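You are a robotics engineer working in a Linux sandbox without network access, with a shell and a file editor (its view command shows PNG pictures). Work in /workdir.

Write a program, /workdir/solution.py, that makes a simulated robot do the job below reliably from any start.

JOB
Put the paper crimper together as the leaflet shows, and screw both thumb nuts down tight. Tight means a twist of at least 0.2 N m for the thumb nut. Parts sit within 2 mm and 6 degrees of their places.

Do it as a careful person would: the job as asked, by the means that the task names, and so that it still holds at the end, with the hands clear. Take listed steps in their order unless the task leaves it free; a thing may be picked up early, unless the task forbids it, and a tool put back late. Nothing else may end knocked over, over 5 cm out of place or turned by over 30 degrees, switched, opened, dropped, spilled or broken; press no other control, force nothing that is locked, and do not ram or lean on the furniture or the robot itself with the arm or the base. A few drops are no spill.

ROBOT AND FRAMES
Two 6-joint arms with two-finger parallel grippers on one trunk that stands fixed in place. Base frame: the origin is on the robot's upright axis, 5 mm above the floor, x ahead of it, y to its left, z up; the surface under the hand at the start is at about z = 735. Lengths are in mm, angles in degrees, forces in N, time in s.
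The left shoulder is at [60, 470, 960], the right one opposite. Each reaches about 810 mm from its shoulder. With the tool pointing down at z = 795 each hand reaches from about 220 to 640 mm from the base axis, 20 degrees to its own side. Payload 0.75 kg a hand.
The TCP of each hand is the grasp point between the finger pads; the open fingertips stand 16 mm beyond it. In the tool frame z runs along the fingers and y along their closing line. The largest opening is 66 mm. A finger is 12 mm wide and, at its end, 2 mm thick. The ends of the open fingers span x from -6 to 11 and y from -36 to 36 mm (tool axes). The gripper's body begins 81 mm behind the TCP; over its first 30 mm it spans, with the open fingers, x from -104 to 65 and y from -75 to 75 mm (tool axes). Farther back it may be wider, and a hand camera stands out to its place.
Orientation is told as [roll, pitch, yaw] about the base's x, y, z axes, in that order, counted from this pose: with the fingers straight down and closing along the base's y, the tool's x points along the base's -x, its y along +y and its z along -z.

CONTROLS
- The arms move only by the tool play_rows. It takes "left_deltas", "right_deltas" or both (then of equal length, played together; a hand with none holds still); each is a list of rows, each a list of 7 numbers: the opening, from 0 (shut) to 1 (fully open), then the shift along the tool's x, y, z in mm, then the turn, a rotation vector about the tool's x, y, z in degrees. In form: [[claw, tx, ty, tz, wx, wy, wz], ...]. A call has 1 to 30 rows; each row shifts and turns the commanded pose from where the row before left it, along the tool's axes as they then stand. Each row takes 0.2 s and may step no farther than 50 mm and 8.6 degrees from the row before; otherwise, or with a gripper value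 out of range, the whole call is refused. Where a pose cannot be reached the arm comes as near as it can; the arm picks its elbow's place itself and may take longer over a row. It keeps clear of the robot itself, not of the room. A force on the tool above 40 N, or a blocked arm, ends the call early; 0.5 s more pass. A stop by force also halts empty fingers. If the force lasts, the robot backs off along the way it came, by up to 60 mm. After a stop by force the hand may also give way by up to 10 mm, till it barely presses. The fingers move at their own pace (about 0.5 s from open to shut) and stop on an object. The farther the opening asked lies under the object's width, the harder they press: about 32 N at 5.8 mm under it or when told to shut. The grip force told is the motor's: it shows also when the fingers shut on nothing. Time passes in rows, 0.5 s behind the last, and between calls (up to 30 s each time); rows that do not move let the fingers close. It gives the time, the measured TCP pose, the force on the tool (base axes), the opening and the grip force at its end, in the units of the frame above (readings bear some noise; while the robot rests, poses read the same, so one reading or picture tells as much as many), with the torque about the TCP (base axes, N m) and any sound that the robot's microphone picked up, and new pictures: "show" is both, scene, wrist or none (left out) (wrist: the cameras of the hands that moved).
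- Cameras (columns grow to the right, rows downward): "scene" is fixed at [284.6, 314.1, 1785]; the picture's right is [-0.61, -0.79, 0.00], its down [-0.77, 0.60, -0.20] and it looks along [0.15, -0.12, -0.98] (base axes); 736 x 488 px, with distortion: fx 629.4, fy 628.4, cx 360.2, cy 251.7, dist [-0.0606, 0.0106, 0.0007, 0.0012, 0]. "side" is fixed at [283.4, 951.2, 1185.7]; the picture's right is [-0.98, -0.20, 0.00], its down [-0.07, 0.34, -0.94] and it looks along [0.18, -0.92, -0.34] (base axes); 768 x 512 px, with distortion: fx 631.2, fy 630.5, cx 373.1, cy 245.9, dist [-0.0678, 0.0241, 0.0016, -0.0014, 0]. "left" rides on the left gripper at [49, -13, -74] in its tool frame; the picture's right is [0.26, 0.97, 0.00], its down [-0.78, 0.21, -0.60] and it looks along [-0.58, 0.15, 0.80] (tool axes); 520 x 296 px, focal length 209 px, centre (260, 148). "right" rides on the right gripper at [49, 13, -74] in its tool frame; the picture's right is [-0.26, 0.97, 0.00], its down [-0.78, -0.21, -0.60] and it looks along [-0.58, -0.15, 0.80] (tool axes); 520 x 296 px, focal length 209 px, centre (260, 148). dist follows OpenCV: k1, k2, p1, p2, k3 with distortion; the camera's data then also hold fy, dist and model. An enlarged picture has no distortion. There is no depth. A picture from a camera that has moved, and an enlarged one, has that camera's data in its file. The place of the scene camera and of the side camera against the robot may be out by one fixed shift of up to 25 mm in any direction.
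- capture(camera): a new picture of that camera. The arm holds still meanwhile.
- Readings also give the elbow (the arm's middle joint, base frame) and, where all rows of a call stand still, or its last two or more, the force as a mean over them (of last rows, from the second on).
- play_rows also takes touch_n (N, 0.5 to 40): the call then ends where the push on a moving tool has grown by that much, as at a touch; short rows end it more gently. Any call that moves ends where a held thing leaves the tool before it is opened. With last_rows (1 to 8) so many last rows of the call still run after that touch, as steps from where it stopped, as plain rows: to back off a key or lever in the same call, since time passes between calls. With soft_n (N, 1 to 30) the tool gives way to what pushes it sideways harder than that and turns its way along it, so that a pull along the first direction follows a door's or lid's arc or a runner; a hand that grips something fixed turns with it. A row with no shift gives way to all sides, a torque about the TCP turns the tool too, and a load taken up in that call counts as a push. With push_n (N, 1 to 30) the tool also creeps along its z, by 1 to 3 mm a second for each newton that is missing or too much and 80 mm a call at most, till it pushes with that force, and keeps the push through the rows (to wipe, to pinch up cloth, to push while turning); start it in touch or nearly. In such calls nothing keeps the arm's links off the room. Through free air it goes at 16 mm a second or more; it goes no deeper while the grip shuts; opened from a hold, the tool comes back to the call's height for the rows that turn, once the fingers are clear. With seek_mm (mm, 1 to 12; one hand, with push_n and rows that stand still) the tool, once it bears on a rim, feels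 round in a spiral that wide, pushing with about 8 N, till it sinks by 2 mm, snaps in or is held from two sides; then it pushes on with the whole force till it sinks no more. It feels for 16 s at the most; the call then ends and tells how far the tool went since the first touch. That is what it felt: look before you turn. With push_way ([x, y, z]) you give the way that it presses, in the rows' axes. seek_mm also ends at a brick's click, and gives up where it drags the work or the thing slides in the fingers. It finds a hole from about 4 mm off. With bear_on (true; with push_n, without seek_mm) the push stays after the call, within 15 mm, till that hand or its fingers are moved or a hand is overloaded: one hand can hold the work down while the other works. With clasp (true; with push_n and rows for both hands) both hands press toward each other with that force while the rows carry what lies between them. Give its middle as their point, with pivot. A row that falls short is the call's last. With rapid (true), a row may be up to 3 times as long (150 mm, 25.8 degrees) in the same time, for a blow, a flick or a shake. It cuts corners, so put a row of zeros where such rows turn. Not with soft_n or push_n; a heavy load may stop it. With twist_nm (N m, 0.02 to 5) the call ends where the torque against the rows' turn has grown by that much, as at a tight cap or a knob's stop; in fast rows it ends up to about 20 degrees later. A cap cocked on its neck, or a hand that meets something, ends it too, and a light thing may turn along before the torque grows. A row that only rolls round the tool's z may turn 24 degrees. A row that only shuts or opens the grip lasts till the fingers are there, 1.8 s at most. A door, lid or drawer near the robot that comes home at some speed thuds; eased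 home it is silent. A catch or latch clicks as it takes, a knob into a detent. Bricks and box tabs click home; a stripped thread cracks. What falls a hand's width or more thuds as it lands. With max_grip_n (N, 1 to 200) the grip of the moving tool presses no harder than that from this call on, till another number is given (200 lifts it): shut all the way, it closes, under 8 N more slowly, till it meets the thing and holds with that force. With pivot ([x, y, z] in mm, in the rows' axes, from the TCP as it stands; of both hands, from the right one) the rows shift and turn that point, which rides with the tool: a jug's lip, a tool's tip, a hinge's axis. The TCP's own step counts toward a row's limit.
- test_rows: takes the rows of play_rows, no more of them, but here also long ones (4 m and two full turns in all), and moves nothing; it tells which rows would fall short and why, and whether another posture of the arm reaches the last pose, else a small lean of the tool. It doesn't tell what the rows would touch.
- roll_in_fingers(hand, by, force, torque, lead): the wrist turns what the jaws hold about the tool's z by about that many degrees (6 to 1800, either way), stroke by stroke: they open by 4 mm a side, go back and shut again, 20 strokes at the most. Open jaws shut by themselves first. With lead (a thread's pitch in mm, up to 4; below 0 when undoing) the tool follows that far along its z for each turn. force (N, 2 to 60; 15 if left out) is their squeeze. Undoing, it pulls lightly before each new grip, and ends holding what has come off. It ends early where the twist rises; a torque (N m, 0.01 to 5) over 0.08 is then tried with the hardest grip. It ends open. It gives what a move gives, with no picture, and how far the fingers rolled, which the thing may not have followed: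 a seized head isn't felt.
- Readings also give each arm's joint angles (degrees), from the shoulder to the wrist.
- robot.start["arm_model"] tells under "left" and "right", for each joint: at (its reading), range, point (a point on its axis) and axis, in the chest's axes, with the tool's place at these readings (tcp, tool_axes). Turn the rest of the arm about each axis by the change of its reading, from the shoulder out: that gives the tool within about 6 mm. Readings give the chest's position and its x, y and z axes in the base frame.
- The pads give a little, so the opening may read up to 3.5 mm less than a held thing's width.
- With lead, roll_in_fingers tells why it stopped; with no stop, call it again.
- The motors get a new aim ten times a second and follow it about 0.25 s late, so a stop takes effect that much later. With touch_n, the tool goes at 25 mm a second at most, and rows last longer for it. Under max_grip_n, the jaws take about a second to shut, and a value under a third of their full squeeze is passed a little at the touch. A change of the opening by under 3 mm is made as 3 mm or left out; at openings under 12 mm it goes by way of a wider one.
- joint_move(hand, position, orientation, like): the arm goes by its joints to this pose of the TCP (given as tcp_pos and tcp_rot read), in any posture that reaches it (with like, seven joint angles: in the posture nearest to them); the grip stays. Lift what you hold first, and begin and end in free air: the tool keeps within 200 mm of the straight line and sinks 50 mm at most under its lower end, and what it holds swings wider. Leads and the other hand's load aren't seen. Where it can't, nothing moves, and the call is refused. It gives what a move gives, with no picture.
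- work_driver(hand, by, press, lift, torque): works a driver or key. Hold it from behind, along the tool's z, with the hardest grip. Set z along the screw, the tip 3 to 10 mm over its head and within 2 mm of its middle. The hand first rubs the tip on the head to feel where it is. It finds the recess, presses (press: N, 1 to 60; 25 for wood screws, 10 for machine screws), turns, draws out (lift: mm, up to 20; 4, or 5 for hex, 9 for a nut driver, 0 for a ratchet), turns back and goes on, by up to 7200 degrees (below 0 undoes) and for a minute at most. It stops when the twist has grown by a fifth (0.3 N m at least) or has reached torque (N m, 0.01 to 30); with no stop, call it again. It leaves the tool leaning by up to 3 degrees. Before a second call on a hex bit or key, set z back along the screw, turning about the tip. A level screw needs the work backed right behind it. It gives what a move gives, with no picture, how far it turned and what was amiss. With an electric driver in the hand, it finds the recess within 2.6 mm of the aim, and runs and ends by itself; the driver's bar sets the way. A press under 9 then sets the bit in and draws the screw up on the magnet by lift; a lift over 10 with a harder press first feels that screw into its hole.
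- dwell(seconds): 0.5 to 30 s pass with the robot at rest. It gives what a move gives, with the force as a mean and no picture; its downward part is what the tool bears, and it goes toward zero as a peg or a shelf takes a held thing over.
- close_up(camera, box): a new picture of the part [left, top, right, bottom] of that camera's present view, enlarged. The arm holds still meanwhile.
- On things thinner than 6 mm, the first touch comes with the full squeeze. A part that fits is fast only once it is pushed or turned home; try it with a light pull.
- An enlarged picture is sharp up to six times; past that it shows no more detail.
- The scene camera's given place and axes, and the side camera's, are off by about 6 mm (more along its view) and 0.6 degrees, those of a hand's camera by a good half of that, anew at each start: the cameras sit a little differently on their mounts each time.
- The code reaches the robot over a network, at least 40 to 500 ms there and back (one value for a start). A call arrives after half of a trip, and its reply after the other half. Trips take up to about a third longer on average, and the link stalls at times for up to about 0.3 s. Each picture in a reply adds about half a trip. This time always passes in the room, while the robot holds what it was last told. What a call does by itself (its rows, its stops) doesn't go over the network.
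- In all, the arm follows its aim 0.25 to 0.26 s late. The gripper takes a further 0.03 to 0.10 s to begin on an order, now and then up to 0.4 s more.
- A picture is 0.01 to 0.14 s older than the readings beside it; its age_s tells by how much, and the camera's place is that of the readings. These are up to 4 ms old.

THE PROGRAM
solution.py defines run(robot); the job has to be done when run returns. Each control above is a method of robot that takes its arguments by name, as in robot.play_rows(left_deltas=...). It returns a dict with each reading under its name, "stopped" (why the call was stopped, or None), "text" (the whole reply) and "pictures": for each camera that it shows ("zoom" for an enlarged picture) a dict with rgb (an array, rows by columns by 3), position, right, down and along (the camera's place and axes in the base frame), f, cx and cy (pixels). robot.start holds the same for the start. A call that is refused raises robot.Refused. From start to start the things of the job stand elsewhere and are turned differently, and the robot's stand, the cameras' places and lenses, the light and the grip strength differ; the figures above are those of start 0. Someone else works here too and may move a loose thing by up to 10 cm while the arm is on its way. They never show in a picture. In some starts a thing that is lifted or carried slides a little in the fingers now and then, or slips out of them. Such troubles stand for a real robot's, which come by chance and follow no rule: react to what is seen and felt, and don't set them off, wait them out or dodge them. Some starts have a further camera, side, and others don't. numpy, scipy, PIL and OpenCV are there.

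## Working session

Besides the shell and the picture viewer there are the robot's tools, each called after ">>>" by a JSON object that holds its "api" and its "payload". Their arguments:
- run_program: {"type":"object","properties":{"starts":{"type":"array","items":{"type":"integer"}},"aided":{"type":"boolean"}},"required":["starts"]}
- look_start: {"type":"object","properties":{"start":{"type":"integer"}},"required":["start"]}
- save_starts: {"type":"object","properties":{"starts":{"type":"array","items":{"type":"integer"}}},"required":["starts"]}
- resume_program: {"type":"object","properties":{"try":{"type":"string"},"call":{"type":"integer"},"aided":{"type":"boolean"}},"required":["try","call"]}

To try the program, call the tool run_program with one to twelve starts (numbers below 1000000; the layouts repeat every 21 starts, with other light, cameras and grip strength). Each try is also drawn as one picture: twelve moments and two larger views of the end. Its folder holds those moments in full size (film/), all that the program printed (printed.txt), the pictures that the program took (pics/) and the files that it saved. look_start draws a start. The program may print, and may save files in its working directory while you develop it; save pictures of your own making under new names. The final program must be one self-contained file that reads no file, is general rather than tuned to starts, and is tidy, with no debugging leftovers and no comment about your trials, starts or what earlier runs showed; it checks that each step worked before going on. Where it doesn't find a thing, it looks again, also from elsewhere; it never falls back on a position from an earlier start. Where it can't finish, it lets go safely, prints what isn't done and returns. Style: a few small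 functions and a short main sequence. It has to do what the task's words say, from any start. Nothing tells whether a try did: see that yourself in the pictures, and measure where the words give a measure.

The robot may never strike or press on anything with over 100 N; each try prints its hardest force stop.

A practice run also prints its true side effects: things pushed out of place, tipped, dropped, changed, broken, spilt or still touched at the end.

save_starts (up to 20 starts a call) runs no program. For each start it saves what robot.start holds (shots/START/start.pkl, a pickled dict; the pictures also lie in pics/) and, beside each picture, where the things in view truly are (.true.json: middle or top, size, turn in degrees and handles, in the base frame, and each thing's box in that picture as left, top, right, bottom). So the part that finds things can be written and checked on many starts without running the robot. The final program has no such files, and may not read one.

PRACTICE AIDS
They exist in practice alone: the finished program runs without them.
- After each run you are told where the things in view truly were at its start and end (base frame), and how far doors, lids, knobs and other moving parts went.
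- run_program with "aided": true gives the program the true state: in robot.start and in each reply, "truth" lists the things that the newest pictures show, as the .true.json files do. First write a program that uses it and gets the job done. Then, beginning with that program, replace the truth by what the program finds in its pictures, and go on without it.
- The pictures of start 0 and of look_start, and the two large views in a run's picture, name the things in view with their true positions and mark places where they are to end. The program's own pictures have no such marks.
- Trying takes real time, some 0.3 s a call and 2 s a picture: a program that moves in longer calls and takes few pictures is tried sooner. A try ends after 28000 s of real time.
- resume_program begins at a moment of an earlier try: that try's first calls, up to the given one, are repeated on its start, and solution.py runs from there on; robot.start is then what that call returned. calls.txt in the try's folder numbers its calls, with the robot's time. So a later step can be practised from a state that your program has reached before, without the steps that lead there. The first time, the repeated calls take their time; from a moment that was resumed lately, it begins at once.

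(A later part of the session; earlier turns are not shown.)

```bash
cd /workdir && cat src/a_geometry.py src/e_arm.py src/h_travel.py
```

```text
"""Assemble the paper crimper: two rollers, two bearing blocks, the top plate and two thumb nuts.

Every part is located by fitting the edges of its model to enlarged pictures. The hand camera sees
the held part and its place together, so the arm's own errors drop out of the alignment.
Poses are 4 x 4 matrices in mm; angles are in degrees.
"""
from contextlib import suppress
from dataclasses import dataclass, replace
from itertools import islice, product

import cv2
import numpy as np
from numpy.linalg import inv, norm
from scipy.optimize import least_squares
from scipy.spatial import ConvexHull
from scipy.spatial.transform import Rotation


# ---------------------------------------------------------------- poses

LEVEL, DOWN = np.eye(4), np.diag([-1.0, 1.0, -1.0, 1.0])
UP = np.array([0.0, 0.0, 1.0])


def shift(x=0.0, y=0.0, z=0.0):
    pose = np.eye(4)
    pose[:3, 3] = x, y, z
    return pose


def turn(x=0.0, y=0.0, z=0.0):
    pose = np.eye(4)
    pose[:3, :3] = cv2.Rodrigues(np.radians([x, y, z]))[0]
    return pose


def from_step(step):
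    return shift(*step[:3]) @ turn(*step[3:])


def to_step(pose):
    return np.r_[pose[:3, 3], Rotation.from_matrix(pose[:3, :3]).as_rotvec(degrees=True)]


def apply(pose, points):
    return np.asarray(points, float) @ pose[:3, :3].T + pose[:3, 3]


def unit(vectors):
    return vectors / np.maximum(norm(vectors, axis=-1, keepdims=True), 1e-9)


def angle(a, b):
    return np.degrees(np.arccos(np.clip(unit(a) @ unit(b), -1, 1)))


def heading(vector):
    return np.degrees(np.arctan2(vector[1], vector[0]))


def placed(pose, position):
    return shift(*position - pose[:3, 3]) @ pose


def levelled(pose):
    return shift(*pose[:3, 3]) @ turn(z=heading(pose[:, 0]))


def between(start, end, share):
    return start @ from_step(share * to_step(inv(start) @ end))


class Trouble(Exception):
    """A step did not work."""
# ---------------------------------------------------------------- the arms

UPPER_ARM, FOREARM, HAND = np.array([59.6, 0.0, 300.0]), 300.0, 199.7
JOINT_RANGE = np.array([(-170, 170), (-60, 68), (32, 165), (-120, 120), (11, 120), (-165, 165)])


class Arm:
    """One arm. Its poses are true ones: the measured errors of its joints are taken out of the readings."""

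    def __init__(self, robot, name):
        model = robot.start["arm_model"][name]
        self.robot, self.name, self.side = robot, name, model["axis"][0][2]
        self.shoulder = np.add(robot.start["chest position"], model["point"][1])
        self.errors, self.trim, self.claw = np.zeros(8), np.zeros(6), 1.0
        self.note(robot.start)
        self.command = self.joints
        self.camera = Camera(robot, name, self)
        self.load, self.hold = None, None

    def note(self, reply):
        pose = shift(*reply[self.name + "_tcp_pos"])
        pose[:3, :3] = Rotation.from_euler("xyz", reply[self.name + "_tcp_rot"], degrees=True).as_matrix()
        self.joints = self.solve(pose @ DOWN)
        self.opening = reply[self.name + "_width"]
        self.twist = reply[self.name + "_wrist_torque"] @ pose[:3, 2]
        return reply

    def chain(self, q):
        return (shift(*self.shoulder) @ turn(z=q[0]) @ turn(y=q[1]) @ shift(*UPPER_ARM) @ turn(y=q[2])
                @ shift(z=FOREARM) @ turn(z=q[3]) @ turn(y=q[4]) @ turn(z=q[5]) @ shift(z=HAND))

    def wrist(self, pose):
        """Where the wrist is, from the shoulder."""
        return pose[:3, 3] - HAND * pose[:3, 2] - self.shoulder

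    def beyond(self, point, radius):
        """How far a point lies outside a circle round the shoulder, seen from above."""
        return max(norm((point - self.shoulder)[:2]) - radius, 0)

    def solve(self, pose):
        wrist = self.wrist(pose)
        upper, reach, crook = norm(UPPER_ARM), norm(wrist), angle(UPPER_ARM, UP)
        bend, lift = np.degrees(np.arccos(np.clip(
            [(reach ** 2 - upper ** 2 - FOREARM ** 2) / (2 * upper * FOREARM),
             (reach ** 2 + upper ** 2 - FOREARM ** 2) / (2 * upper * reach)], -1, 1)))
        q = [heading(wrist), angle(wrist, UP) - lift - crook, bend + crook]
        rest = (turn(z=q[0]) @ turn(y=q[1] + q[2]))[:3, :3].T @ pose[:3, :3]
        return np.array(q + [heading(rest[:, 2]), angle(rest[:, 2], UP), heading(rest[2] * (-1, 1, 0))])

    def pose_at(self, q):
        return self.chain(q + self.errors[:6]) @ turn(*self.errors[6:])

    def joints_for(self, pose):
        return self.solve(pose @ turn(*-self.errors[6:])) - self.errors[:6]

    @property
    def tool(self):
        return self.pose_at(self.joints)

    def reaches(self, *poses):
        """Whether the arm gets from pose to pose within its joints' ranges."""
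        last = None
        for pose in poses:
            if norm(self.wrist(pose)) > norm(UPPER_ARM) + FOREARM:
                return False
            q = self.joints_for(pose)
            if (q != np.clip(q, *JOINT_RANGE.T)).any() or last is not None and abs(q - last).max() > 70:
                return False
            last = q
        return True

    def lag(self, q, sense):
        """How far weight and friction leave the joints from their command as they turn one way, or stand."""
        out = norm(self.wrist(self.chain(q))[:2])
        sag = np.array([0.02, 0.0038 * out - 0.4, 0.45, 0.03, 0.05, 0.0])
        return sag + self.trim - sense * np.array([0.13, 0.0013 * out + 0.5, 0.5, 0.16, 0.25, 0.15])

    def call(self, control, command, **arguments):
        """Work a control that is to leave the joints with a command. A stop leaves them where they are."""
        try:
            reply = self.note(control(**arguments))
        except self.robot.Refused as refusal:
            raise Trouble(f"the {self.name} arm cannot make a move: {refusal}") from refusal
        if reply["stopped"] or "out of reach" in reply["text"]:
            self.command = self.joints
            raise Trouble(f"the {self.name} arm stopped: {reply['stopped'] or 'out of reach'}")
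        self.command = command

    def play(self, commands):
        """Step the command through joint angles."""
        for first in range(0, len(commands), 30):
            batch = commands[first:first + 30]
            poses = [self.chain(q) for q in [self.command] + batch]
            rows = [[self.claw, *to_step(inv(a) @ b).round(6).tolist()] for a, b in zip(poses, poses[1:])]
            self.call(self.robot.play_rows, batch[-1], **{self.name + "_deltas": rows})

    def line(self, *goals, pace=14.0):
        """Move straight from pose to pose, by about pace mm a row."""
        poses = []
        for start, goal in zip((self.tool, *goals), goals):
            step = to_step(inv(start) @ goal)
            shares = np.linspace(0, np.pi / 2, int(max(norm(step[:3]) / pace, norm(step[3:]) / 4)) + 4)[1:]
            poses += [between(start, goal, share) for share in np.sin(shares)]
        self.follow(poses)

    def follow(self, poses):
        """Go through poses, one a row, each joint led by its lag."""
        path = [self.joints] + [self.joints_for(pose) for pose in poses]
        senses = np.clip(np.diff(path, axis=0) / 0.02, -1, 1)
        commands = [q - self.lag(q, sense) for q, sense in zip(path, [0.7 * senses[0], *senses])]
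        self.play(commands + commands[-1:])

    def come_again(self, goal):
        """Small steps stick in the joints, so back off and come down afresh, learning from the miss."""
        self.line(shift(z=6) @ goal, goal)
        self.trim = np.clip(self.trim + 0.4 * (self.joints - self.joints_for(goal)), -1, 1)

    def jump(self, goal):
        """Go through free air by the joints; this also sets the command afresh."""
        q = self.joints_for(goal)
        pose, self.trim = self.chain(q) @ DOWN, np.zeros(6)
        self.call(self.robot.joint_move, q, hand=self.name, position=pose[:3, 3].tolist(),
                  orientation=Rotation.from_matrix(pose[:3, :3]).as_euler("xyz", degrees=True).tolist(),
                  like=np.insert(q * (self.side, 1, 1, self.side, 1, self.side), 2, 0).tolist())

    def grip(self, opening):
        """Move the fingers, with the arm pressing on nothing."""
        self.claw = float(np.clip(opening / FULL_OPENING, 0, 1))
        self.play([self.joints - self.lag(self.joints, 0)] * 5)

# ---------------------------------------------------------------- getting about

WRIST_HEIGHT, WRIST_REACH = 385.0, 555.0


def above(cell, arm, pose):
    """The pose lifted to where the hand clears everything in any attitude."""
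    wrist = arm.wrist(pose)
    inward = wrist[:2] * min(WRIST_REACH / norm(wrist[:2]) - 1, 0)
    return shift(*inward, max(cell.table + WRIST_HEIGHT - arm.shoulder[2] - wrist[2], 0)) @ pose


def rise(cell, arm):
    high = above(cell, arm, arm.tool)
    if high[2, 3] - arm.tool[2, 3] > 25:
        arm.line(high, pace=20)


def park(cell, *arms):
    for arm in arms:
        place = above(cell, arm, shift(*arm.shoulder + (240, 45 * (arm is cell.left), 0)) @ DOWN)
        if norm((place - arm.tool)[:3, 3]) > 40:
            rise(cell, arm)
            arm.jump(place)


def travel(cell, arm, goal):
    park(cell, cell.right if arm is cell.left else cell.left)
    rise(cell, arm)
    arm.jump(above(cell, arm, goal))
    arm.line(goal, pace=20)


def hand(tool, opening):
    return fingers(tool, opening) + [(HAND_BODY, tool)]


def clearance(cell, solids, *but):
    """How far some solids are from the robot's pedestal, the things and the table, whose height is known best."""
    over_table = min(lowest(*solid) for solid in solids) - cell.table
    return min(3 * over_table, gap(solids, cell.solids(*but) + [(PEDESTAL, LEVEL)]))


def viewpoints(cell, arm, point, distance):
    """Poses of the open hand from which its camera sees a point between the fingers, the most upright first."""
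    sight = arm.camera.mount[:3, 3] + distance * unit(TIP - arm.camera.mount[:3, 3])
    toward = shift(*point) @ turn(z=heading(point - arm.shoulder))
    for lean, roll, yaw in product((0, -15, 15, -30, -45), (0, 15, -15), (0, 30, -30, 60, -60, 90, -90)):
        tool = toward @ turn(roll, lean) @ turn(z=yaw) @ DOWN @ inv(shift(*sight))
        if arm.reaches(tool, above(cell, arm, tool)) and clearance(cell, hand(tool, FULL_OPENING)) > 14:
            yield tool


def sight(cell, arm, thing, guesses, span, in_doubt=False):
    """Measure a thing's pose with a hand's camera, starting from the likeliest guess."""
    shape, blockers = thing.kind.shape, cell.blockers(arm, thing)
    plane = arm.tool @ turn(x=90) if thing is arm.load else LEVEL
    view = arm.camera.look(apply(guesses[0], shape.corners), span + 4)
    pose, score = match(view, shape, guesses[:1], span, blockers, plane=plane)
    if len(guesses) > 1:
        move, span = (shift(*(pose - guesses[0])[:3, 3]), 8) if score > thing.kind.likely else (LEVEL, span)
        other = match(view, shape, [move @ guess for guess in guesses[1:]], span, blockers, plane=plane)
        pose, score = fullest(view, shape, [(pose, score + 0.02), other], blockers)
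    if score < (thing.kind.found if in_doubt else thing.kind.likely):
        raise Trouble(f"the {thing.kind.name} is not where it was expected")
    return pose


# ---------------------------------------------------------------- measuring the robot's own errors

def calibrate_camera(arm):
    """Find how the hand's camera sits from the dark outline of the open fingers."""
    tips = Shape([shape.bodies[0] + pose[:3, 3] for shape, pose in fingers(LEVEL, arm.opening)], 0.5)
    tips.sharp[:] = False
    for depths in (range(-21, 22, 3), [0]):
        view = arm.camera.look(apply(arm.tool, box([0], (-45, 45), (0, 16))), 8)
        grey = view.rgb.mean(2)
        dark, light = np.percentile(grey, (2, 70))
        view.rgb = np.dstack([255 * np.clip((grey - dark) / (light - dark), 0.25, 0.7)] * 3)
        guesses = [slide(view, tips, shift(*depth * view.pose[:3, 2]) @ arm.tool, 14, plane=view.pose)[0]
                   for depth in depths]
        pose, score = best(fit(view, tips, guess, reaches=(30, 20, 12, 8, 5, 3, 2, 2), slack=(8, 0.4))
                           for guess in [arm.tool] + guesses)[0]
        if score < 0.65:
            raise Trouble(f"the {arm.name} camera does not make out its fingers")
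        arm.camera.mount = inv(pose) @ view.pose


def sightings(cell, arm, thing, count):
    """Measure a thing from unlike postures. Gives the joint readings, each with the thing's pose in the tool."""
    middle = apply(thing.pose, np.mean(thing.kind.shape.bounds, axis=0))
    poses = [tool for distance in (220, 270) for tool in viewpoints(cell, arm, middle, distance)
             if tool[2, 3] > cell.table + 165]
    postures, used, found = [arm.joints_for(tool) * (2, 1, 1, 1, 1, 0.4) for tool in poses], [], []
    while len(found) < count and len(used) < min(2 * count, len(poses)):
        k = np.argmax([min((norm(q - other) for other in used), default=0) for q in postures])
        used.append(postures[k])
        travel(cell, arm, poses[k])
        view = arm.camera.look(apply(thing.pose, thing.kind.shape.corners), 35)
        guesses = [thing.pose @ turn(z=yaw) for yaw in (0, -4, 4)]
        pose, _ = match(view, thing.kind.shape, guesses, 50, arm.camera.fingers, slack=(30, 10))
        pose, score = fit(view, thing.kind.shape, pose, arm.camera.fingers, slack=(30, 10))
        if score > 0.55:
            found.append((arm, arm.joints, thing, inv(arm.tool) @ pose))
    if len(found) < 2:
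        raise Trouble(f"the {arm.name} camera does not make out the {thing.kind.name}")
    return found


def calibrate_arms(cell, marks):
    """Find the joints' errors and the table's height from views of two level things, and with them their poses."""
    seen = (sightings(cell, cell.right, marks[1], 5) + sightings(cell, cell.left, marks[1], 3)
            + sightings(cell, cell.left, marks[0], 4))
    rough = {mark: levelled(mark.pose) for mark in marks}
    spread = np.r_[np.tile([1, 1, 1, 2.5, 2.5, 1.5, 0.4, 0.4], 2), [100] * 8]

    def adopt(x):
        cell.left.errors, cell.right.errors = x[:8], x[8:16]
        return {mark: rough[mark] @ shift(*move[:3]) @ turn(z=move[3])
                for mark, move in zip(marks, x[16:].reshape(2, 4))}

    def misfit(x):
        poses = adopt(x)
        return np.concatenate([to_step(inv(arm.pose_at(q)) @ poses[mark] @ inv(held)) * (1, 1, 1, 5, 5, 5)
                               for arm, q, mark, held in seen] + [x / spread])

    result = least_squares(misfit, np.zeros(24), loss="soft_l1", f_scale=2)
    if np.percentile(abs(result.fun), 90) > 5:
        adopt(np.zeros(24))
        raise Trouble("the views do not agree")
    for mark, pose in adopt(result.x).items():
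        mark.pose = pose
    cell.table = cell.frame.pose[2, 3]


def calibrate_scene(cell, marks):
    """Find the scene camera's place from its view of things that the hands have measured."""
    eye, corners, seen = cell.scene.mount, box((-55, 55), (-27, 27), [0]), []
    for mark in marks:
        view = cell.scene.look(apply(mark.pose, mark.kind.shape.corners), 55)
        pose, score = match(view, mark.kind.shape, [mark.pose], 55, slack=(35, 2))
        if score < mark.kind.likely:
            raise Trouble(f"the scene camera does not make out the {mark.kind.name}")
        seen.append(apply(inv(eye) @ pose, corners))

    def misfit(x):
        due = np.array([apply(inv(eye @ from_step(x)) @ mark.pose, corners) for mark in marks])
        return np.r_[1000 * (unit(seen) - unit(due)).ravel(), (seen - due)[..., 2].ravel() / 15,
                     x / np.repeat([15, 0.6], 3)]

    cell.scene.mount = eye @ from_step(least_squares(misfit, np.zeros(6)).x)
```

```bash
cd /workdir && cat src/b_shapes.py src/c_models.py src/f_kinds.py src/g_cell.py
```

```text
# ---------------------------------------------------------------- shapes

def box(xs, ys, zs):
    return np.array(list(product(xs, ys, zs)), float)


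def ring(radius, z, x=0.0, y=0.0, sides=32):
    around = np.arange(sides) * 2 * np.pi / sides
    return np.c_[x + radius * np.cos(around), y + radius * np.sin(around), np.full(sides, z)]


def lathe(profile, x=0.0, y=0.0):
    """A round body about z, from (radius, z) pairs."""
    return np.vstack([ring(radius, z, x, y) for radius, z in profile])


def spindle(profile):
    """A round body about x, from (radius, x) pairs."""
    return lathe(profile)[:, [2, 0, 1]]


class Shape:
    """A union of convex bodies, with sample points on its edges (up to a top) and on the rims of its holes."""

    def __init__(self, bodies, spacing, rims=(), top=np.inf, rough=0.12, shiny=False):
        self.rough, self.shiny = rough, shiny
        hulls = [ConvexHull(body) for body in bodies]
        self.bodies = [hull.points[hull.vertices] for hull in hulls]
        self.planes = [np.unique(hull.equations.round(5), axis=0) for hull in hulls]
        self.corners = np.vstack(self.bodies)
        edges = [edge for hull in hulls for edge in self.hull_edges(hull)]
        edges += [(a, b, face, face) for rim, face in rims for a, b in zip(rim, np.roll(rim, 1, 0))]
        samples, carry = [], spacing / 2
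        for a, b, one, other in edges:
            length = norm(b - a)
            samples += [(a + (b - a) * s / length, (b - a) / length, one, other)
                        for s in np.arange(carry, length, spacing)]
            carry = (carry - length) % spacing
        points, tangents, one, other = np.array(samples, float).transpose(1, 0, 2)
        bend = (one * other).sum(1)
        beside = [self.depth(points + 0.2 * unit(a - b) + 0.02 * b) > 0 for a, b in ((one, other), (other, one))]
        flush = [self.depth(points + 0.2 * a - 0.02 * b) > 0 for a, b in ((one, other), (other, one))]
        covered = self.depth(points + 0.1 * (one + other)) > 0
        real = ~(beside[0] & beside[1]) & (covered | ~(flush[0] | flush[1])) & (points[:, 2] < top)
        self.points, self.tangents = points[real], tangents[real]
        self.faces = np.stack([one, other])[:, real]
        self.sharp = ((bend < 0.8) | (bend > 0.99999))[real]
        probes = np.vstack([self.corners, points])
        self.probes = probes[np.unique((probes / (6 * spacing)).round(), axis=0, return_index=True)[1]]
        self.bounds = self.corners.min(0), self.corners.max(0)

    @staticmethod
    def hull_edges(hull):
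        for face, (corners, neighbours) in enumerate(zip(hull.simplices, hull.neighbors)):
            for k, other in enumerate(neighbours):
                normals = hull.equations[[face, other], :3]
                if face < other and normals[0] @ normals[1] < 0.9999:
                    yield *hull.points[np.delete(corners, k)], *normals

    def depth(self, points):
        """How deep points lie inside; outside, about minus their distance."""
        return np.max([-(points @ p[:, :3].T + p[:, 3]).max(-1) for p in self.planes], axis=0)

    def hides(self, points, eye):
        """Whether the shape stands between each of the points and the eye."""
        hidden = np.zeros(len(points), bool)
        for planes in self.planes:
            near, far = points @ planes[:, :3].T + planes[:, 3], planes[:, :3] @ eye + planes[:, 3]
            cut = near / (near - far + 1e-12)
            enter = np.where(near > far, cut, 0).max(1, initial=0)
            hidden |= enter < np.where(near < far, cut, 1).min(1, initial=1)
        return hidden

    def edges_seen(self, eye):
        """Points and tangents of the edges that show from the eye."""
        front = ((eye - self.points) * self.faces).sum(-1) > 0
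        index = np.flatnonzero((front[0] != front[1]) | (front[0] & self.sharp))
        outward = (self.faces[:, index] * np.where(front[:, index], 1, -0.5)[..., None]).sum(0)
        index = index[~self.hides(self.points[index] + 0.1 * outward, eye)]
        return self.points[index], self.tangents[index]


def gap(these, those, far=15.0):
    """About the least distance between two lists of (shape, pose), or far."""
    least = far
    for pair in product(these, those):
        for (shape, pose), (other, other_pose) in (pair, pair[::-1]):
            probes = apply(inv(pose) @ other_pose, other.probes)
            near = ((probes > shape.bounds[0] - least) & (probes < shape.bounds[1] + least)).all(1)
            if near.any():
                least = min(least, -shape.depth(probes[near]).max())
    return least


def lowest(shape, pose):
    return apply(pose, shape.corners)[:, 2].min()


def standing(shape, pose, level):
    return shift(z=level - lowest(shape, pose)) @ pose
# ---------------------------------------------------------------- the parts and the gripper

POST_TOP = 98.0
STUDS = [(40.0, 19.0), (-40.0, -19.0)]
THREAD = 6.0
TIP = np.array([3.15, 0.0, 16.0])
FULL_OPENING = 66.0


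def frame_shape():
    bodies = [np.vstack([lathe([(12, 0.7), (12, 16.6), (10.8, 17.9)], x, y)
                         for x, y in product((-67.8, 67.8), (-42.8, 42.8))])]
    for x, y in STUDS:
        xs = (x - 6, x + 6)
        bodies += [np.vstack([box(xs, (5.33 * s, 28 * s), (17.9, 94)), box(xs, (7.3 * s, 28 * s), [POST_TOP])])
                   for s in (-1, 1)]
        bodies += [box(xs, (-5.33, 5.33), (17.9, 42)),
                   lathe([(3, POST_TOP), (3, 116.8), (1.8, 118)], x, y),
                   lathe([(2.85, POST_TOP), (2.85, 102.8), (2, 104)], x, -y)]
    return Shape(bodies, 1.0)


def roller_shape(knob):
    bodies = [spindle([(13.9, -29.3), (14.8, -28.4), (14.8, 28.4), (13.9, 29.3)])]
    for s in (-1, 1):
        bodies += [spindle([(6.4, 29.3 * s), (6.4, 32.3 * s), (5.35, 33.3 * s)]),
                   spindle([(5, 33.3 * s), (5, 54 if knob and s > 0 else 50 * s)])]
    return Shape(bodies + knob * [spindle([(19.3, 54), (20.8, 55.5), (20.8, 69.5), (19.3, 71)])], 1.0,
                 rough=0.5, shiny=True)


def block_shape():
    web = np.vstack([box((-6.4, 6.4), (-5, 5), (-6.7, 8)), box((-6.4, 6.4), (-4, 4), [-8])])
    flanges = [np.vstack([box((6.4 * s, 9.83 * s), (-11, 11), (-2.5, 8)), box((7.55 * s, 9.83 * s), (-11, 11), [-4.9])])
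               for s in (-1, 1)]
    return Shape([web] + flanges, 0.5)


def plate_shape(z=0.0, under=()):
    rims = [(ring(3.35, z + 4 * s, x, y), UP * s) for x, y, s in product((-40, 40), (-19, 19), (-1, 1))]
    return Shape([box((-55, 55), (-27, 27), (z - 4, z + 4)), *under], 0.8, rims)


def nut_shape():
    bodies = [lathe([(12.03, 8), (13.1, 7), (13.1, -1), (12.03, -2)]), lathe([(7, -2), (7, -8)])]
    return Shape(bodies, 0.5, [(ring(3.25, 8), UP), (ring(3.25, -8), -UP), (ring(4.1, -8), -UP)], rough=0.25)


def board_shape(cradle_top):
    bodies = [box((-135, 135), (-110, 110), (0, 8))]
    bodies += [box((x - 3, x + 3), (-90, -54), (4, 20)) for x in (-90, -40)]
    bodies += [lathe([(3, 4), (3, 16)], x, -72) for x in (55, 105)]
    for x, y in product((-110, -30), (59, -6)):
        bodies += [box((x - 4, x + 4), (y + low, y + high), (4, top))
                   for low, high, top in ((-15, -9, cradle_top), (-9, 9, 27), (9, 15, cradle_top))]
    return Shape(bodies, 1.0, top=8.1)


def finger_shape(side):
    waist = box((-16.8, 15.6), (4.2, 22.1), [-25])
    wedge = np.vstack([box((-1.8, 8.1), (0, 2.07), [16]), waist])
    knuckle = np.vstack([waist, box((-25, 25), (6, 28), [-40]), box((-25, 29), (7, 28), [-50]),
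                         box((-20, 22), (9, 28), [-65])])
    return Shape([wedge * (1, side, 1), knuckle * (1, side, 1)], 0.5)


FRAME, BLOCK, PLATE, NUT = frame_shape(), block_shape(), plate_shape(), nut_shape()
DRIVE_ROLLER, UPPER_ROLLER = roller_shape(knob=True), roller_shape(knob=False)
CLOSED_FRAME = plate_shape(POST_TOP + 4, FRAME.bodies)
BOARD, BOARD_AS_SUPPORT = board_shape(cradle_top=39), board_shape(cradle_top=27)
LEAFLET = Shape([np.vstack([box((-210, 210), (0, 193), [0]), box((-210, 210), [193], [265])])], 3.0)
PEDESTAL = Shape([box((-100, 195), (-700, 700), (600, 840))], 8.0)
FINGERS = {side: finger_shape(side) for side in (-1, 1)}
HAND_BODY = Shape([box((-32, 32), (-77, 77), (-115, -62)), box((-36, 36), (-46, 46), (-235, -115)),
                   box((-112, -32), (-30, 30), (-140, -75)), box((32, 70), (-30, 30), (-100, -64))], 1.5)


def fingers(tool, opening):
    return [(shape, tool @ shift(y=side * opening / 2)) for side, shape in FINGERS.items()]
# ---------------------------------------------------------------- how things look, lie and are held

@dataclass(eq=False)
class Grip:
    hold: np.ndarray        # the part's pose in the tool
    width: float
    cost: float
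    final: bool             # good enough to put the part in its place with


@dataclass(eq=False)
class Kind:
    name: str
    shape: Shape
    tint: tuple             # least and most of log(red / green) and log(blue / green), against the bench
    patch: tuple            # length, width and height above the table of what shows that tint from above
    rests: list             # the ways it may lie, from the middle of that patch
    grips: list = ()
    twins: list = ()        # turns that leave it fit for its place
    entry: float = 0.0      # its height above its place where it may first catch on the frame
    sides: list = ()        # directions in it that may point up half way through turning it over
    darkest: float = 0.2    # its least brightness against the bench
    faintest: float = 0.2   # how much more of that tint its patch has than what is round it, at the least
    likely: float = 0.45    # the score of a fit that will do where it is expected
    found: float = 0.56     # and the one that tells it from all else of its colour and size

    @property
    def small(self):
        return np.ptp(self.shape.corners) < 30


def holding(attitude, lean, depth, point=(0, 0, 0), x=TIP[0]):
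    """The hold with a point of the part depth mm behind the fingertips, the tool leaning about its closing line."""
    return shift(x, 0, TIP[2] - depth) @ turn(y=lean) @ DOWN @ attitude @ inv(shift(*point))


def roller_grips(middle):
    return [Grip(holding(turn(z=end) @ turn(x=spin), lean, 7, (middle, 0, 0), 1), 30, 0, lean == 0 and end == 0)
            for end, spin, lean in product((0, 180), range(-40, 41, 5), range(-45, 46, 5))]


def block_grips():
    across = [Grip(holding(turn(z=side), lean, depth, (0, y, 2.5)), 20, cost, abs(lean) <= 20 and y == 0)
              for side, lean, (depth, y, cost)
              in product((-90, 90), range(-180, 180, 5), ((2, 0, 0), (0, 0, 1), (2, -7, 6), (2, 7, 6)))]
    return across + [Grip(holding(turn(x=side), lean, 2), 16, 2, False)
                     for side, lean in product((-90, 90), range(-180, 180, 5))]


def plate_grips():
    return [Grip(holding(turn(z=end), lean, depth), 54, cost, -15 <= lean <= 35)
            for end, lean, (depth, cost) in product((0, 180), range(-45, 46, 5), ((12, 0), (7, 2), (3, 4), (1.5, 10)))]


def nut_grips():
    return [Grip(holding(turn(z=yaw), lean, depth + 3.5 * (lean == 0), (0, 0, 3)), 26, cost, lean == 0)
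            for yaw, lean, (depth, cost) in product(range(0, 360, 15), range(-180, 180, 5), ((3, 0), (1, 8)))]


def post_grips(width, yaw, *points):
    """Grips by which the frame or the board can be slid over the table, at points in their order of preference."""
    return [Grip(holding(turn(z=yaw + side), lean, 0, point), width, 8 * rank, False)
            for (rank, point), side, lean in product(enumerate(points), (0, 180), range(-45, 46, 5))]


def rough_grips(shape, pose):
    """Grips of a small part as it lies, from all sides; deep ones are best."""
    def width(way):
        return np.ptp(apply(way, shape.corners)[:, 1])

    narrowest = min(spun([placed(pose, np.zeros(3))], 1, 180), key=width)
    return [Grip(holding(way, lean, depth), width(way), cost + (width(way) - width(narrowest)) / 2, False)
            for way, lean, (depth, cost)
            in product(spun([narrowest], 15), range(-50, 51, 5), ((5, 0), (2, 15), (0, 30)))]


def spun(attitudes, step, end=360):
    return [turn(z=yaw) @ attitude for attitude in attitudes for yaw in range(0, end, step)]


TEAL, WHITE = (-3, -0.14, -0.3, 0.5), (0.1, 0.0)
ROLLS = [turn(x=spin) for spin in range(-60, 61, 5)]
A_LEAFLET = Kind("leaflet", LEAFLET, (0.03, 0.3, -0.05, 0.3), (420, 24, 16),
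                 spun([turn(z=-3) @ shift(y=-12)], 3, 7), darkest=0.5, faintest=0.35, found=0.2)
A_FRAME = Kind("frame", FRAME, TEAL, (160, 110, 25), spun([turn(z=-30)], 6, 61),
               post_grips(12, 90, (-40, 0, 36), (-40, 16, 60), (-40, -16, 60)), found=0.38)
A_CLOSED_FRAME = replace(A_FRAME, shape=CLOSED_FRAME)
A_BOARD = Kind("parts board", BOARD, (0.19, 0.6, -0.37, -0.08), (270, 220, 8), [LEVEL],
               post_grips(30, 0, (-30, -6, 20), (-110, -6, 20)) + post_grips(36, 0, (-40, -72, 13)))
A_DRIVE_ROLLER = Kind("drive roller", DRIVE_ROLLER, (0.7, 4, -0.6, 0.6), (18, 40, 35), spun([shift(x=-62.6)], 10),
                      roller_grips(5), ROLLS, POST_TOP - 47 + 6, likely=0.3, found=0.34)
AN_UPPER_ROLLER = Kind("upper roller", UPPER_ROLLER, (0.05, 0.3, -0.03, 0.3), (60, 29, 32), spun([turn(z=-8)], 4, 17),
                       roller_grips(0), spun(ROLLS, 180), POST_TOP - 77 + 6, likely=0.3, found=0.34)
A_PLATE = Kind("top plate", PLATE, TEAL, (110, 54, 25), [LEVEL], plate_grips(), spun([LEVEL], 180), 20)
A_BLOCK = Kind("bearing block", BLOCK, (0.05, 0.19, -0.075, 0.05), (20, 20, 16),
               spun([LEVEL, turn(x=180)], 15, 180) + spun([turn(x=90), turn(y=90), turn(x=28), turn(y=28)], 15),
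               block_grips(), spun([LEVEL], 180), 16, [(0, 1, 0), (0, -1, 0)])
A_NUT = Kind("thumb nut", NUT, (0.1, 0.75, -3, -0.38), (22, 22, 16),
             [LEVEL, turn(y=180)] + spun([turn(y=25), turn(y=54), turn(y=90), turn(y=155)], 24),
             nut_grips(), spun([LEVEL], 15), 12, ring(1, 0))
# ---------------------------------------------------------------- what stands where

BENCH = np.dstack(np.meshgrid(np.arange(190.0, 830, 2), np.arange(-560.0, 600, 2), indexing="ij"))
LOOSE = [A_DRIVE_ROLLER, AN_UPPER_ROLLER, A_PLATE, A_NUT, A_NUT, A_BLOCK, A_BLOCK]


@dataclass(eq=False)
class Thing:
    kind: Kind
    pose: np.ndarray = None
    seat: np.ndarray = None     # its pose in the frame, once it is put in
    slid_from: tuple = ()


class Cell:
    """The robot and what is known about the things before it."""

    def __init__(self, robot):
        self.robot, self.table, self.scene = robot, 735.0, Camera(robot, "scene")
        self.arms = self.left, self.right = Arm(robot, "left"), Arm(robot, "right")
        self.things = [Thing(kind) for kind in [A_LEAFLET, A_FRAME, A_BOARD] + LOOSE]
        self.leaflet, self.frame, self.board = self.things[:3]
        self.empty_spots, self.unknown = [], np.zeros(BENCH.shape[:2], bool)

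    def loose(self, kind):
        return [thing for thing in self.things if thing.kind is kind and thing.seat is None]

    def missing(self):
        return [thing for thing in self.things if thing.pose is None and thing not in (self.left.load, self.right.load)]

    def lying(self):
        return [thing for thing in self.things if thing.kind in LOOSE and thing.seat is None and thing.pose is not None]

    def misses_at(self, pose):
        """How often a hand's camera has found nothing there."""
        return sum(norm(pose[:2, 3] - spot) < 12 for spot in self.empty_spots)

    def carried_by(self, base):
        """The parts that go along with the frame or the board."""
        fitted = [part for part in self.things if part.seat is not None and base is self.frame]
        return fitted + [part for part in self.lying()
                         if base.kind.shape.depth(np.r_[(inv(base.pose) @ part.pose)[:2, 3], 4]) > 0]

    def solids(self, *but):
        return [(thing.kind.shape, thing.pose if thing.seat is None else self.frame.pose @ thing.seat)
                for thing in self.things
                if (thing if thing.seat is None else self.frame).pose is not None and thing not in but]

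    def blockers(self, arm, thing):
        """What may hide a thing from a hand's camera."""
        near = [(shape, pose) for shape, pose in self.solids(thing, arm.load, self.leaflet, self.board)
                if norm((pose - arm.tool)[:2, 3]) < 200]
        held = [(arm.load.kind.shape, arm.tool @ arm.hold)] if arm.load not in (None, thing) else []
        return arm.camera.fingers + held + near

    def landed(self, thing, pose, way=UP, start=10.0):
        """The pose moved down along a way, from start mm higher, till it rests on something. Rollers tip too."""
        shape, way, rests = thing.kind.shape, way / way[2], []
        under = [(BOARD_AS_SUPPORT if other is BOARD else other, place)
                 for other, place in self.solids(thing, self.leaflet) if thing.kind in LOOSE]
        for pose in [levelled(pose) @ turn(y=tip) for tip in (0, -4, 4, -8, 8)] if shape.shiny else [pose]:
            height, bottom = start, self.table - lowest(shape, pose)
            while height > bottom and (room := gap([(shape, shift(*height * way) @ pose)], under)) > -1.0:
                height -= max(room, 0.5)
            rests.append(shift(*(height + 1.0 if height > bottom else bottom) * way) @ pose)
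        return min(rests, key=lambda rest: rest[2, 3])


def tints(view, level, known, darkest):
    """The bench as from straight above: log(red / green) and log(blue / green) against its own colour.

    Known solids and what is too dark or too aslant are left out. Small spots that outshine the bench count as white.
    """
    points, free = np.insert(BENCH, 2, level, axis=2), np.ones(view.rgb.shape[:2], np.uint8)
    for shape, pose in known:
        cv2.fillConvexPoly(free, cv2.convexHull(view.project(apply(pose, shape.corners)).round().astype(np.int32)), 0)
    rgb, free = (cv2.remap(image, view.project(points).astype(np.float32), None, cv2.INTER_LINEAR)
                 for image in (view.rgb, cv2.erode(free, None)))
    free = (free > 0) & (norm(BENCH - view.pose[:2, 3], axis=2) < 1.25 * (view.pose[2, 3] - level))
    greenness = (rgb[..., 1] + 8.0) / (rgb[..., 0] + 8.0)
    mat = rgb[free & (abs(greenness - np.percentile(greenness[free], 70)) < 0.08)]
    rgb[~free] = bench = np.median(mat[mat[:, 1] >= np.median(mat[:, 1])], axis=0)
    colours = np.log((rgb + 8.0) / (bench + 8.0))
    tint = (colours[..., ::2] - colours[..., 1:2]) * (colours.max(2, keepdims=True) > np.log(darkest))
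    tint[((colours > 0.03) & (rgb > 1.12 * cv2.medianBlur(rgb, 31))).all(2)] = WHITE
    return tint


def patches(cell, camera, view, kind):
    """Poses of the patches of a kind's colour and size that no known thing accounts for, likeliest first."""
    length, width, height = kind.patch
    known = camera.fingers + cell.solids(cell.board, None if kind.tint == TEAL else cell.frame)
    tint = tints(view, cell.table + height, known, kind.darkest)
    mask = ((tint > kind.tint[::2]) & (tint < kind.tint[1::2])).all(2).astype(np.float32)
    reach = int(np.hypot(length, width) / 4) + 7
    across = 2 * np.dstack(np.mgrid[-reach:reach + 1, -reach:reach + 1])
    yaws, answers = range(-180, 0, 6 if length != width else 180), []
    for yaw in yaws:
        outside = (abs(across @ turn(z=yaw)[:2, :2]) - (length / 2, width / 2)).max(2)
        inner, rim = outside <= 0, (outside > 2) & (outside < 12)
        answers.append(cv2.filter2D(mask, -1, inner / inner.sum() - rim / rim.sum()))
    answer, turns = np.max(answers, axis=0), np.argmax(answers, axis=0)
    for _ in range(9):
        at = np.unravel_index(answer.argmax(), answer.shape)
        if answer[at] < kind.faintest:
            return
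        yield shift(*BENCH[at], cell.table + height) @ turn(z=yaws[turns[at]])
        answer[norm(BENCH - BENCH[at], axis=2) < 0.4 * (length + width)] = 0


def recognise(cell, camera, thing, patch):
    """Look closely at a patch. Gives the pose that the thing has if it is there, and its score.

    The scene camera is trusted less at a spot each time that a hand's camera has found nothing there.
    """
    kind, way = thing.kind, camera.pose[:3, 3] - patch[:3, 3]
    guesses = [standing(kind.shape, patch @ rest, cell.table) for rest in kind.rests]
    if kind in LOOSE:
        first = cell.landed(thing, patch @ kind.rests[0], way, 130)
        guesses = [placed(rest, first[:3, 3]) if kind.small else cell.landed(thing, patch @ rest, way, 30)
                   for rest in kind.rests]
    span = max(kind.patch[0] / 5, 7) / unit(way)[2] ** 2
    view = camera.look([apply(guess, box(*zip(*kind.shape.bounds))) for guess in guesses], 11 + span / 2)
    pose, score = match(view, kind.shape, guesses, span, camera.fingers, (10 + norm(way) / 40, 8))
    score *= min(1.3 * share_in_view(view, kind.shape, pose, camera.fingers), 1)
    pose = cell.landed(thing, levelled(pose) if angle(pose[:3, 2], UP) < 7 else pose, way, 40)
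    return pose, score - 0.07 * cell.misses_at(pose) * (camera is cell.scene)


def search(cell, camera):
    """Look over the bench for the things whose places are not known, and note where else it is not bare."""
    view = camera.look(np.insert(BENCH[::20, ::20], 2, cell.table, axis=2), 100)
    for kind in dict.fromkeys(thing.kind for thing in cell.missing()):
        missing = [thing for thing in cell.missing() if thing.kind is kind]
        finds = [recognise(cell, camera, missing[0], patch) for patch in patches(cell, camera, view, kind)]
        for pose, score in best(finds, len(finds)):
            others = cell.solids(cell.board, cell.leaflet)
            taken = gap([(kind.shape, pose)], others) < -4 or any(norm((pose - at)[:3, 3]) < 12 for _, at in others)
            if missing and score > kind.found and not taken:
                missing.pop().pose = pose
    if camera is cell.scene:
        cell.unknown = norm(tints(view, cell.table, cell.solids(), 0.01), axis=2) > 0.08
```

```bash
cd /workdir && cat src/i_plan.py src/j_handling.py
```

```text
# ---------------------------------------------------------------- choosing a grip

STANDOFF, SPARE = 40.0, 11.0
MOST_LEAN = 56.0
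LEANING = np.array([DOWN @ turn(y=lean) for lean in range(-50, 51, 5)])


@dataclass
class Move:
    cost: float
    arm: Arm = None
    grip: Grip = None
    target: np.ndarray = None   # where the thing goes: on the table or, if final, in the frame
    final: bool = False


def effort(cell, arm, tool):
    """The cost of an awkward posture; infinite out of reach."""
    lean, ready = angle(-tool[:3, 2], UP), tool @ shift(z=-STANDOFF)
    if lean > MOST_LEAN or not arm.reaches(tool, ready, above(cell, arm, ready), above(cell, arm, tool), tool):
        return np.inf
    q = arm.joints_for(tool)
    return (lean / 20) ** 2 + (q[5] / 120) ** 2 + max(25 - q[4], 0) / 5 + (max(75 - q[2], 0) / 16) ** 2


def crowding(room, wanted=6.0):
    """The cost of a tight spot; infinite where there is no room."""
    return max(wanted - room, 0) ** 2 / 2 if room > 1.0 else np.inf


def tightness(cell, pose, grip, *but):
    """The cost of what is in the hand's way as it takes or leaves a thing."""
    tool, room = pose @ inv(grip.hold), np.inf
    ready = tool @ shift(z=-STANDOFF)
    for on_way in (tool, between(tool, ready, 0.4), ready, shift(z=25) @ tool, shift(z=60) @ tool):
        if room > 1:
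            room = min(room, clearance(cell, hand(on_way, grip.width + SPARE), *but))
    return crowding(room)


def fouling(shape, grip):
    """The cost of a grip in which the thing itself is in the open hand's way."""
    return crowding(gap(hand(LEVEL, grip.width + SPARE + 4), [(shape, grip.hold)]))


def cheapest(moves, extra_cost, count=1):
    """The cheapest moves once an extra cost, slow to work out, is added."""
    kept = []
    for move in sorted(moves, key=lambda move: move.cost):
        if move.cost == np.inf or len(kept) == count and move.cost >= kept[-1].cost - 0.5:
            break
        move.cost += extra_cost(move)
        kept = sorted(kept + [move] * int(move.cost < np.inf), key=lambda move: move.cost)[:count]
    return kept


def pickups(cell, part, pose, arms, grips, count):
    moves = [Move(grip.cost + effort(cell, arm, pose @ inv(grip.hold)), arm, grip)
             for arm, grip in product(arms, grips)]
    return cheapest(moves, lambda move: max(fouling(part.kind.shape, move.grip),
                                            tightness(cell, pose, move.grip, part)), count)


def direct_moves(cell, part, pose, seat):
    """The best way, if there is one, for the left hand to take a part straight to its place."""
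    def tool(move, height):
        return cell.frame.pose @ shift(z=height) @ move.target @ inv(move.grip.hold)

    picks = pickups(cell, part, pose, [cell.left], [grip for grip in part.kind.grips if grip.final], 12)
    moves = [Move(pick.cost, pick.arm, pick.grip, seat @ twin, True) for twin, pick in product(part.kind.twins, picks)]
    for move in moves:
        move.cost += effort(cell, move.arm, tool(move, 0))
    return cheapest(moves, lambda move: crowding(clearance(cell, hand(tool(move, 7), move.grip.width + 6), part), 4))


def free_spots(cell, part, arm):
    """Roomy spots on the table within easy reach of an arm and of the left one."""
    scored = []
    for x, y in product(range(270, 420, 25), range(-130, 340, 30)):
        pose = standing(part.kind.shape, shift(x, y) @ turn(z=-90), cell.table)
        room = gap([(part.kind.shape, pose)], cell.solids(part) + [(PEDESTAL, shift(x=45))], 45)
        room -= 300 * max(cell.unknown[norm(BENCH - (x, y), axis=2) < 65].mean() - 0.12, 0)
        scored.append((pose[:3, 3], room - sum(each.beyond(pose[:3, 3], 520) ** 2 / 120 for each in (arm, cell.left))))
    return [spot for spot, _ in best(scored, 5)]


def overhang(part, attitude, grip):
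    """How far the hand reaches under a held part, with a little to spare."""
    hand_bottom = min(lowest(*solid) for solid in hand(attitude @ inv(grip.hold), 0))
    return max(lowest(part.kind.shape, attitude) + 1.5 - hand_bottom, 0)


def attitudes(part, grip, ups):
    """How a held part can meet the table with one of some directions in it about up, each with its cost."""
    parts = LEANING @ grip.hold
    off = np.degrees(np.arccos(np.clip((parts[:, 2, :3] @ np.transpose(ups)).max(1), -1, 1)))
    return [(parts[k], off[k] / 2 + 16 * (1 + LEANING[k, 2, 2]))
            for k in np.flatnonzero(off < (11 if part.kind.small else 2))
            if overhang(part, parts[k], grip) < (1.5 if part.kind.small else 4)]


def put_downs(cell, part, arm, grip, choices):
    """The best places on the table for a held part, in one of some attitudes; one for each way it may face."""
    def extra_cost(move):
        room = gap([(part.kind.shape, move.target)], cell.solids(part))
        return crowding(room - 6, 9) + tightness(cell, move.target, grip, part)

    spots, moves = free_spots(cell, part, arm), []
    choices = [(attitude, cell.table + overhang(part, attitude, grip), cost) for attitude, cost in choices]
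    for yaw in range(0, 360, 30):
        targets = [(standing(part.kind.shape, placed(turn(z=yaw) @ attitude, spot), level), cost)
                   for (attitude, level, cost), spot in product(choices, spots)]
        moves += cheapest([Move(cost + effort(cell, arm, target @ inv(grip.hold)) / 2, arm, grip, target)
                           for target, cost in targets], extra_cost)
    return sorted(moves, key=lambda move: move.cost)


def staged_moves(cell, part, pose, grips, ups):
    """Ways to lay a part within the left hand's reach with one of some directions in it up, the best first."""
    choices = {}
    for grip in grips:
        if ways := attitudes(part, grip, ups):
            choices[replace(grip, cost=grip.cost + min(cost for _, cost in ways))] = ways
    for pick in pickups(cell, part, pose, cell.arms, choices, 4):
        for move in put_downs(cell, part, pick.arm, pick.grip, choices[pick.grip]):
            yield replace(move, cost=move.cost + pick.cost)


def plan(cell, part, seat):
    """The next move for a part: into its place, else upright onto the table, else onto its side, else elsewhere."""
    kind, upright = part.kind, [twin[2, :3] for twin in part.kind.twins]

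    def direct(pose):
        return direct_moves(cell, part, pose, seat)

    def righting(pose):
        return staged_moves(cell, part, pose, kind.grips, upright)

    def tipping(pose):
        return staged_moves(cell, part, pose, kind.grips, kind.sides)

    def shifting(pose):
        return staged_moves(cell, part, pose, rough_grips(kind.shape, pose), [pose[2, :3]])

    for move in direct(part.pose):
        return move
    pairs = [(righting, direct), (tipping, righting), (shifting, righting), (tipping, shifting), (shifting, tipping)]
    for first, second in pairs if kind.small else pairs[:1]:
        ways = ((move, -move.cost - after.cost) for move in first(part.pose)
                for after in islice(second(move.target), 1))
        for move, _ in best(islice(ways, 2 if first is righting else 8)):
            return move
    raise Trouble(f"no hand can take the {kind.name}")


def way_to_let_go(cell, arm):
    """The move that lays what a hand holds most flatly on the table, however it is held."""
    parts = [placed(part, np.zeros(3)) for part in LEANING @ arm.hold]
    choices = [(part, -3 * lowest(arm.load.kind.shape, part)) for part in parts]
    for move in put_downs(cell, arm.load, arm, Grip(arm.hold, arm.opening + 4, 0, False), choices):
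        return move
    raise Trouble(f"there is no room to put the {arm.load.kind.name} down")


def slides(cell, thing, way):
    """The best move, if there is one, that slides the frame or the board by a shift."""
    ends, load = (thing.pose, way @ thing.pose), cell.carried_by(thing)

    def extra_cost(move):
        return max(fouling(thing.kind.shape, move.grip), tightness(cell, ends[0], move.grip, thing),
                   tightness(cell, ends[1], move.grip, thing, *load))

    moves = [Move(grip.cost + sum(effort(cell, arm, pose @ inv(grip.hold)) for pose in ends) / 2, arm, grip, ends[1])
             for arm, grip in product(cell.arms, thing.kind.grips)]
    return cheapest(moves, extra_cost)


def frame_awkwardness(cell, pose):
    """The cost of a frame that is far from the left arm or in the way to a part, and of pulling it along the pads."""
    across, along = abs((inv(cell.frame.pose) @ pose)[:2, 3])
    cost = cell.left.beyond(apply(pose, (*STUDS[0], 0)), 535) / 5 + max(along - across / 2, 0) / 8
    for part in set(cell.lying()) - set(cell.carried_by(cell.frame)):
        place = part.pose[:2, 3]
        cost += (25 - gap([(FRAME, pose)], [(part.kind.shape, part.pose)], 25)) / 2
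        if part.kind.small:
            cost += max(140 - norm(place + 70 * unit(cell.left.shoulder[:2] - place) - pose[:2, 3]), 0) / 5
    return cost


def board_awkwardness(cell, pose):
    """The cost of a board whose load is hard to reach. The plate is held best if it need not change hands."""
    cost = 0
    for part in cell.carried_by(cell.board):
        arms, reach = ([cell.left], 655) if part.kind is A_PLATE else (cell.arms, 690 if part.kind.small else 672)
        place = (pose @ inv(cell.board.pose) @ part.pose)[:3, 3]
        cost += min(arm.beyond(place, reach) for arm in arms) ** 2 / 70
    return cost


def handiest_way(cell, thing, awkwardness):
    """The shift by which the frame or the board is best slid; None if it is best left alone."""
    shape, start = thing.kind.shape, thing.pose
    around = [solid for solid in cell.solids() if gap([(shape, start)], [solid]) > 3] + [(PEDESTAL, LEVEL)]

    def hindrance(move):
        if not slides(cell, thing, move.target):
            return np.inf
        path = [(shape, between(LEVEL, move.target, share) @ start) for share in np.linspace(0.2, 1, 6)]
        room = gap(path, around, 40)
        return max(gap([(shape, start)], around, 40) - room, 0) / 6 + 8 * (room < 2)

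    moves = [Move(awkwardness(cell, start))]
    for length, bearing in product(range(30, 250, 15), range(90, 271, 15)):
        way = shift(*length * turn(z=bearing)[:3, 0])
        moves.append(Move(4 + length / 50 + awkwardness(cell, way @ start), target=way))
    return cheapest(moves, lambda move: 0 if move.target is None else hindrance(move))[0].target
# ---------------------------------------------------------------- taking and placing things

def examine(cell, thing):
    """Measure how a loose thing lies with a hand's camera, from elsewhere after each miss. Gives that arm."""
    kind, middle = thing.kind, apply(thing.pose, np.mean(thing.kind.shape.bounds, axis=0))
    distance, rank = max(170, 70 + kind.patch[0]), 1 + cell.misses_at(thing.pose)
    views = [((arm, tool), -tool[2, 2] + 0.15 * (arm is cell.left)) for arm in cell.arms
             for tool in list(islice(viewpoints(cell, arm, middle, distance), rank))[-1:]]
    if not views:
        raise Trouble(f"the {kind.name} is out of reach")
    (arm, tool), _ = best(views)[0]
    travel(cell, arm, tool)
    others = kind.rests if kind.small else [turn(z=yaw) @ thing.pose for yaw in (-8, -4, 4, 8)]
    guesses = [placed(attitude, thing.pose[:3, 3]) for attitude in [thing.pose] + others]
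    cell.empty_spots.append(thing.pose[:2, 3])
    thing.pose = sight(cell, arm, thing, guesses, 20, in_doubt=True)
    cell.empty_spots.pop()
    if kind.small:      # it cannot lie sunk in what bears it
        thing.pose = shift(z=np.clip((cell.landed(thing, thing.pose) - thing.pose)[2, 3], 0, 4)) @ thing.pose
    return arm


def check_hold(cell, arm, span=2):
    """Measure how the part sits in the fingers, in which it may have slid or tipped."""
    guesses = [arm.tool @ shift(*TIP) @ turn(y=tip) @ shift(*-TIP) @ arm.hold for tip in (0, -10, 10, -22, 22)]
    arm.hold = inv(arm.tool) @ sight(cell, arm, arm.load, guesses, span)


def settle(arm, goal, within):
    """Bring the tool to a goal, as closely as its joints allow."""
    arm.line(goal, pace=8)
    for _ in range(5):
        if norm((goal - arm.tool)[:3, 3] * (1, 1, 0.8)) > within:
            arm.come_again(goal)


def take_hold(cell, thing, move):
    """Close the fingers on a thing, looking at it again on the way. Gives its pose in the tool."""
    arm, grip = move.arm, move.grip
    travel(cell, arm, thing.pose @ inv(grip.hold) @ shift(z=-STANDOFF))
    if thing is not cell.board:
        thing.pose = sight(cell, arm, thing, [thing.pose], 10)
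    arm.grip(grip.width + SPARE)
    settle(arm, thing.pose @ inv(grip.hold) @ shift(z=-STANDOFF / 2), 2.5)
    if thing is not cell.board:
        thing.pose = sight(cell, arm, thing, [thing.pose], 3)
    settle(arm, thing.pose @ inv(grip.hold), 1.3)
    arm.grip(0)
    if not min(grip.width - 5, 0.6 * grip.width) < arm.opening < grip.width + 3:
        raise Trouble(f"the fingers missed the {thing.kind.name}")
    miss = to_step(inv(arm.tool) @ thing.pose @ inv(grip.hold))
    return from_step(miss * (1, 0, 1, 0, 1, 0)) @ grip.hold


def pick(cell, part, move):
    arm = move.arm
    arm.hold, arm.load, part.pose = take_hold(cell, part, move), part, None
    arm.line(shift(z=50) @ arm.tool, pace=8)


def release(arm):
    if arm.load:
        arm.load.pose, arm.load = arm.tool @ arm.hold, None
    arm.grip(arm.opening + 9)
    arm.line(arm.tool @ shift(z=-STANDOFF / 2), pace=8)
    arm.grip(FULL_OPENING)


def set_down(cell, part, move):
    arm = move.arm
    travel(cell, arm, shift(z=25) @ move.target @ inv(arm.hold))
    with suppress(Trouble):
        check_hold(cell, arm, 5)
    arm.line(shift(z=-1) @ move.target @ inv(arm.hold), pace=4)
    release(arm)
    part.pose = cell.landed(part, part.pose)


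def drag(cell, thing, way):
    """Slide the frame or the board over the table by one of its posts."""
    examine(cell, thing)
    for move in slides(cell, thing, way):
        take_hold(cell, thing, move)
        move.arm.line(move.target @ inv(move.grip.hold), pace=4)
        thing.pose = move.target
        return release(move.arm)
    raise Trouble(f"no hand can slide the {thing.kind.name}")
```

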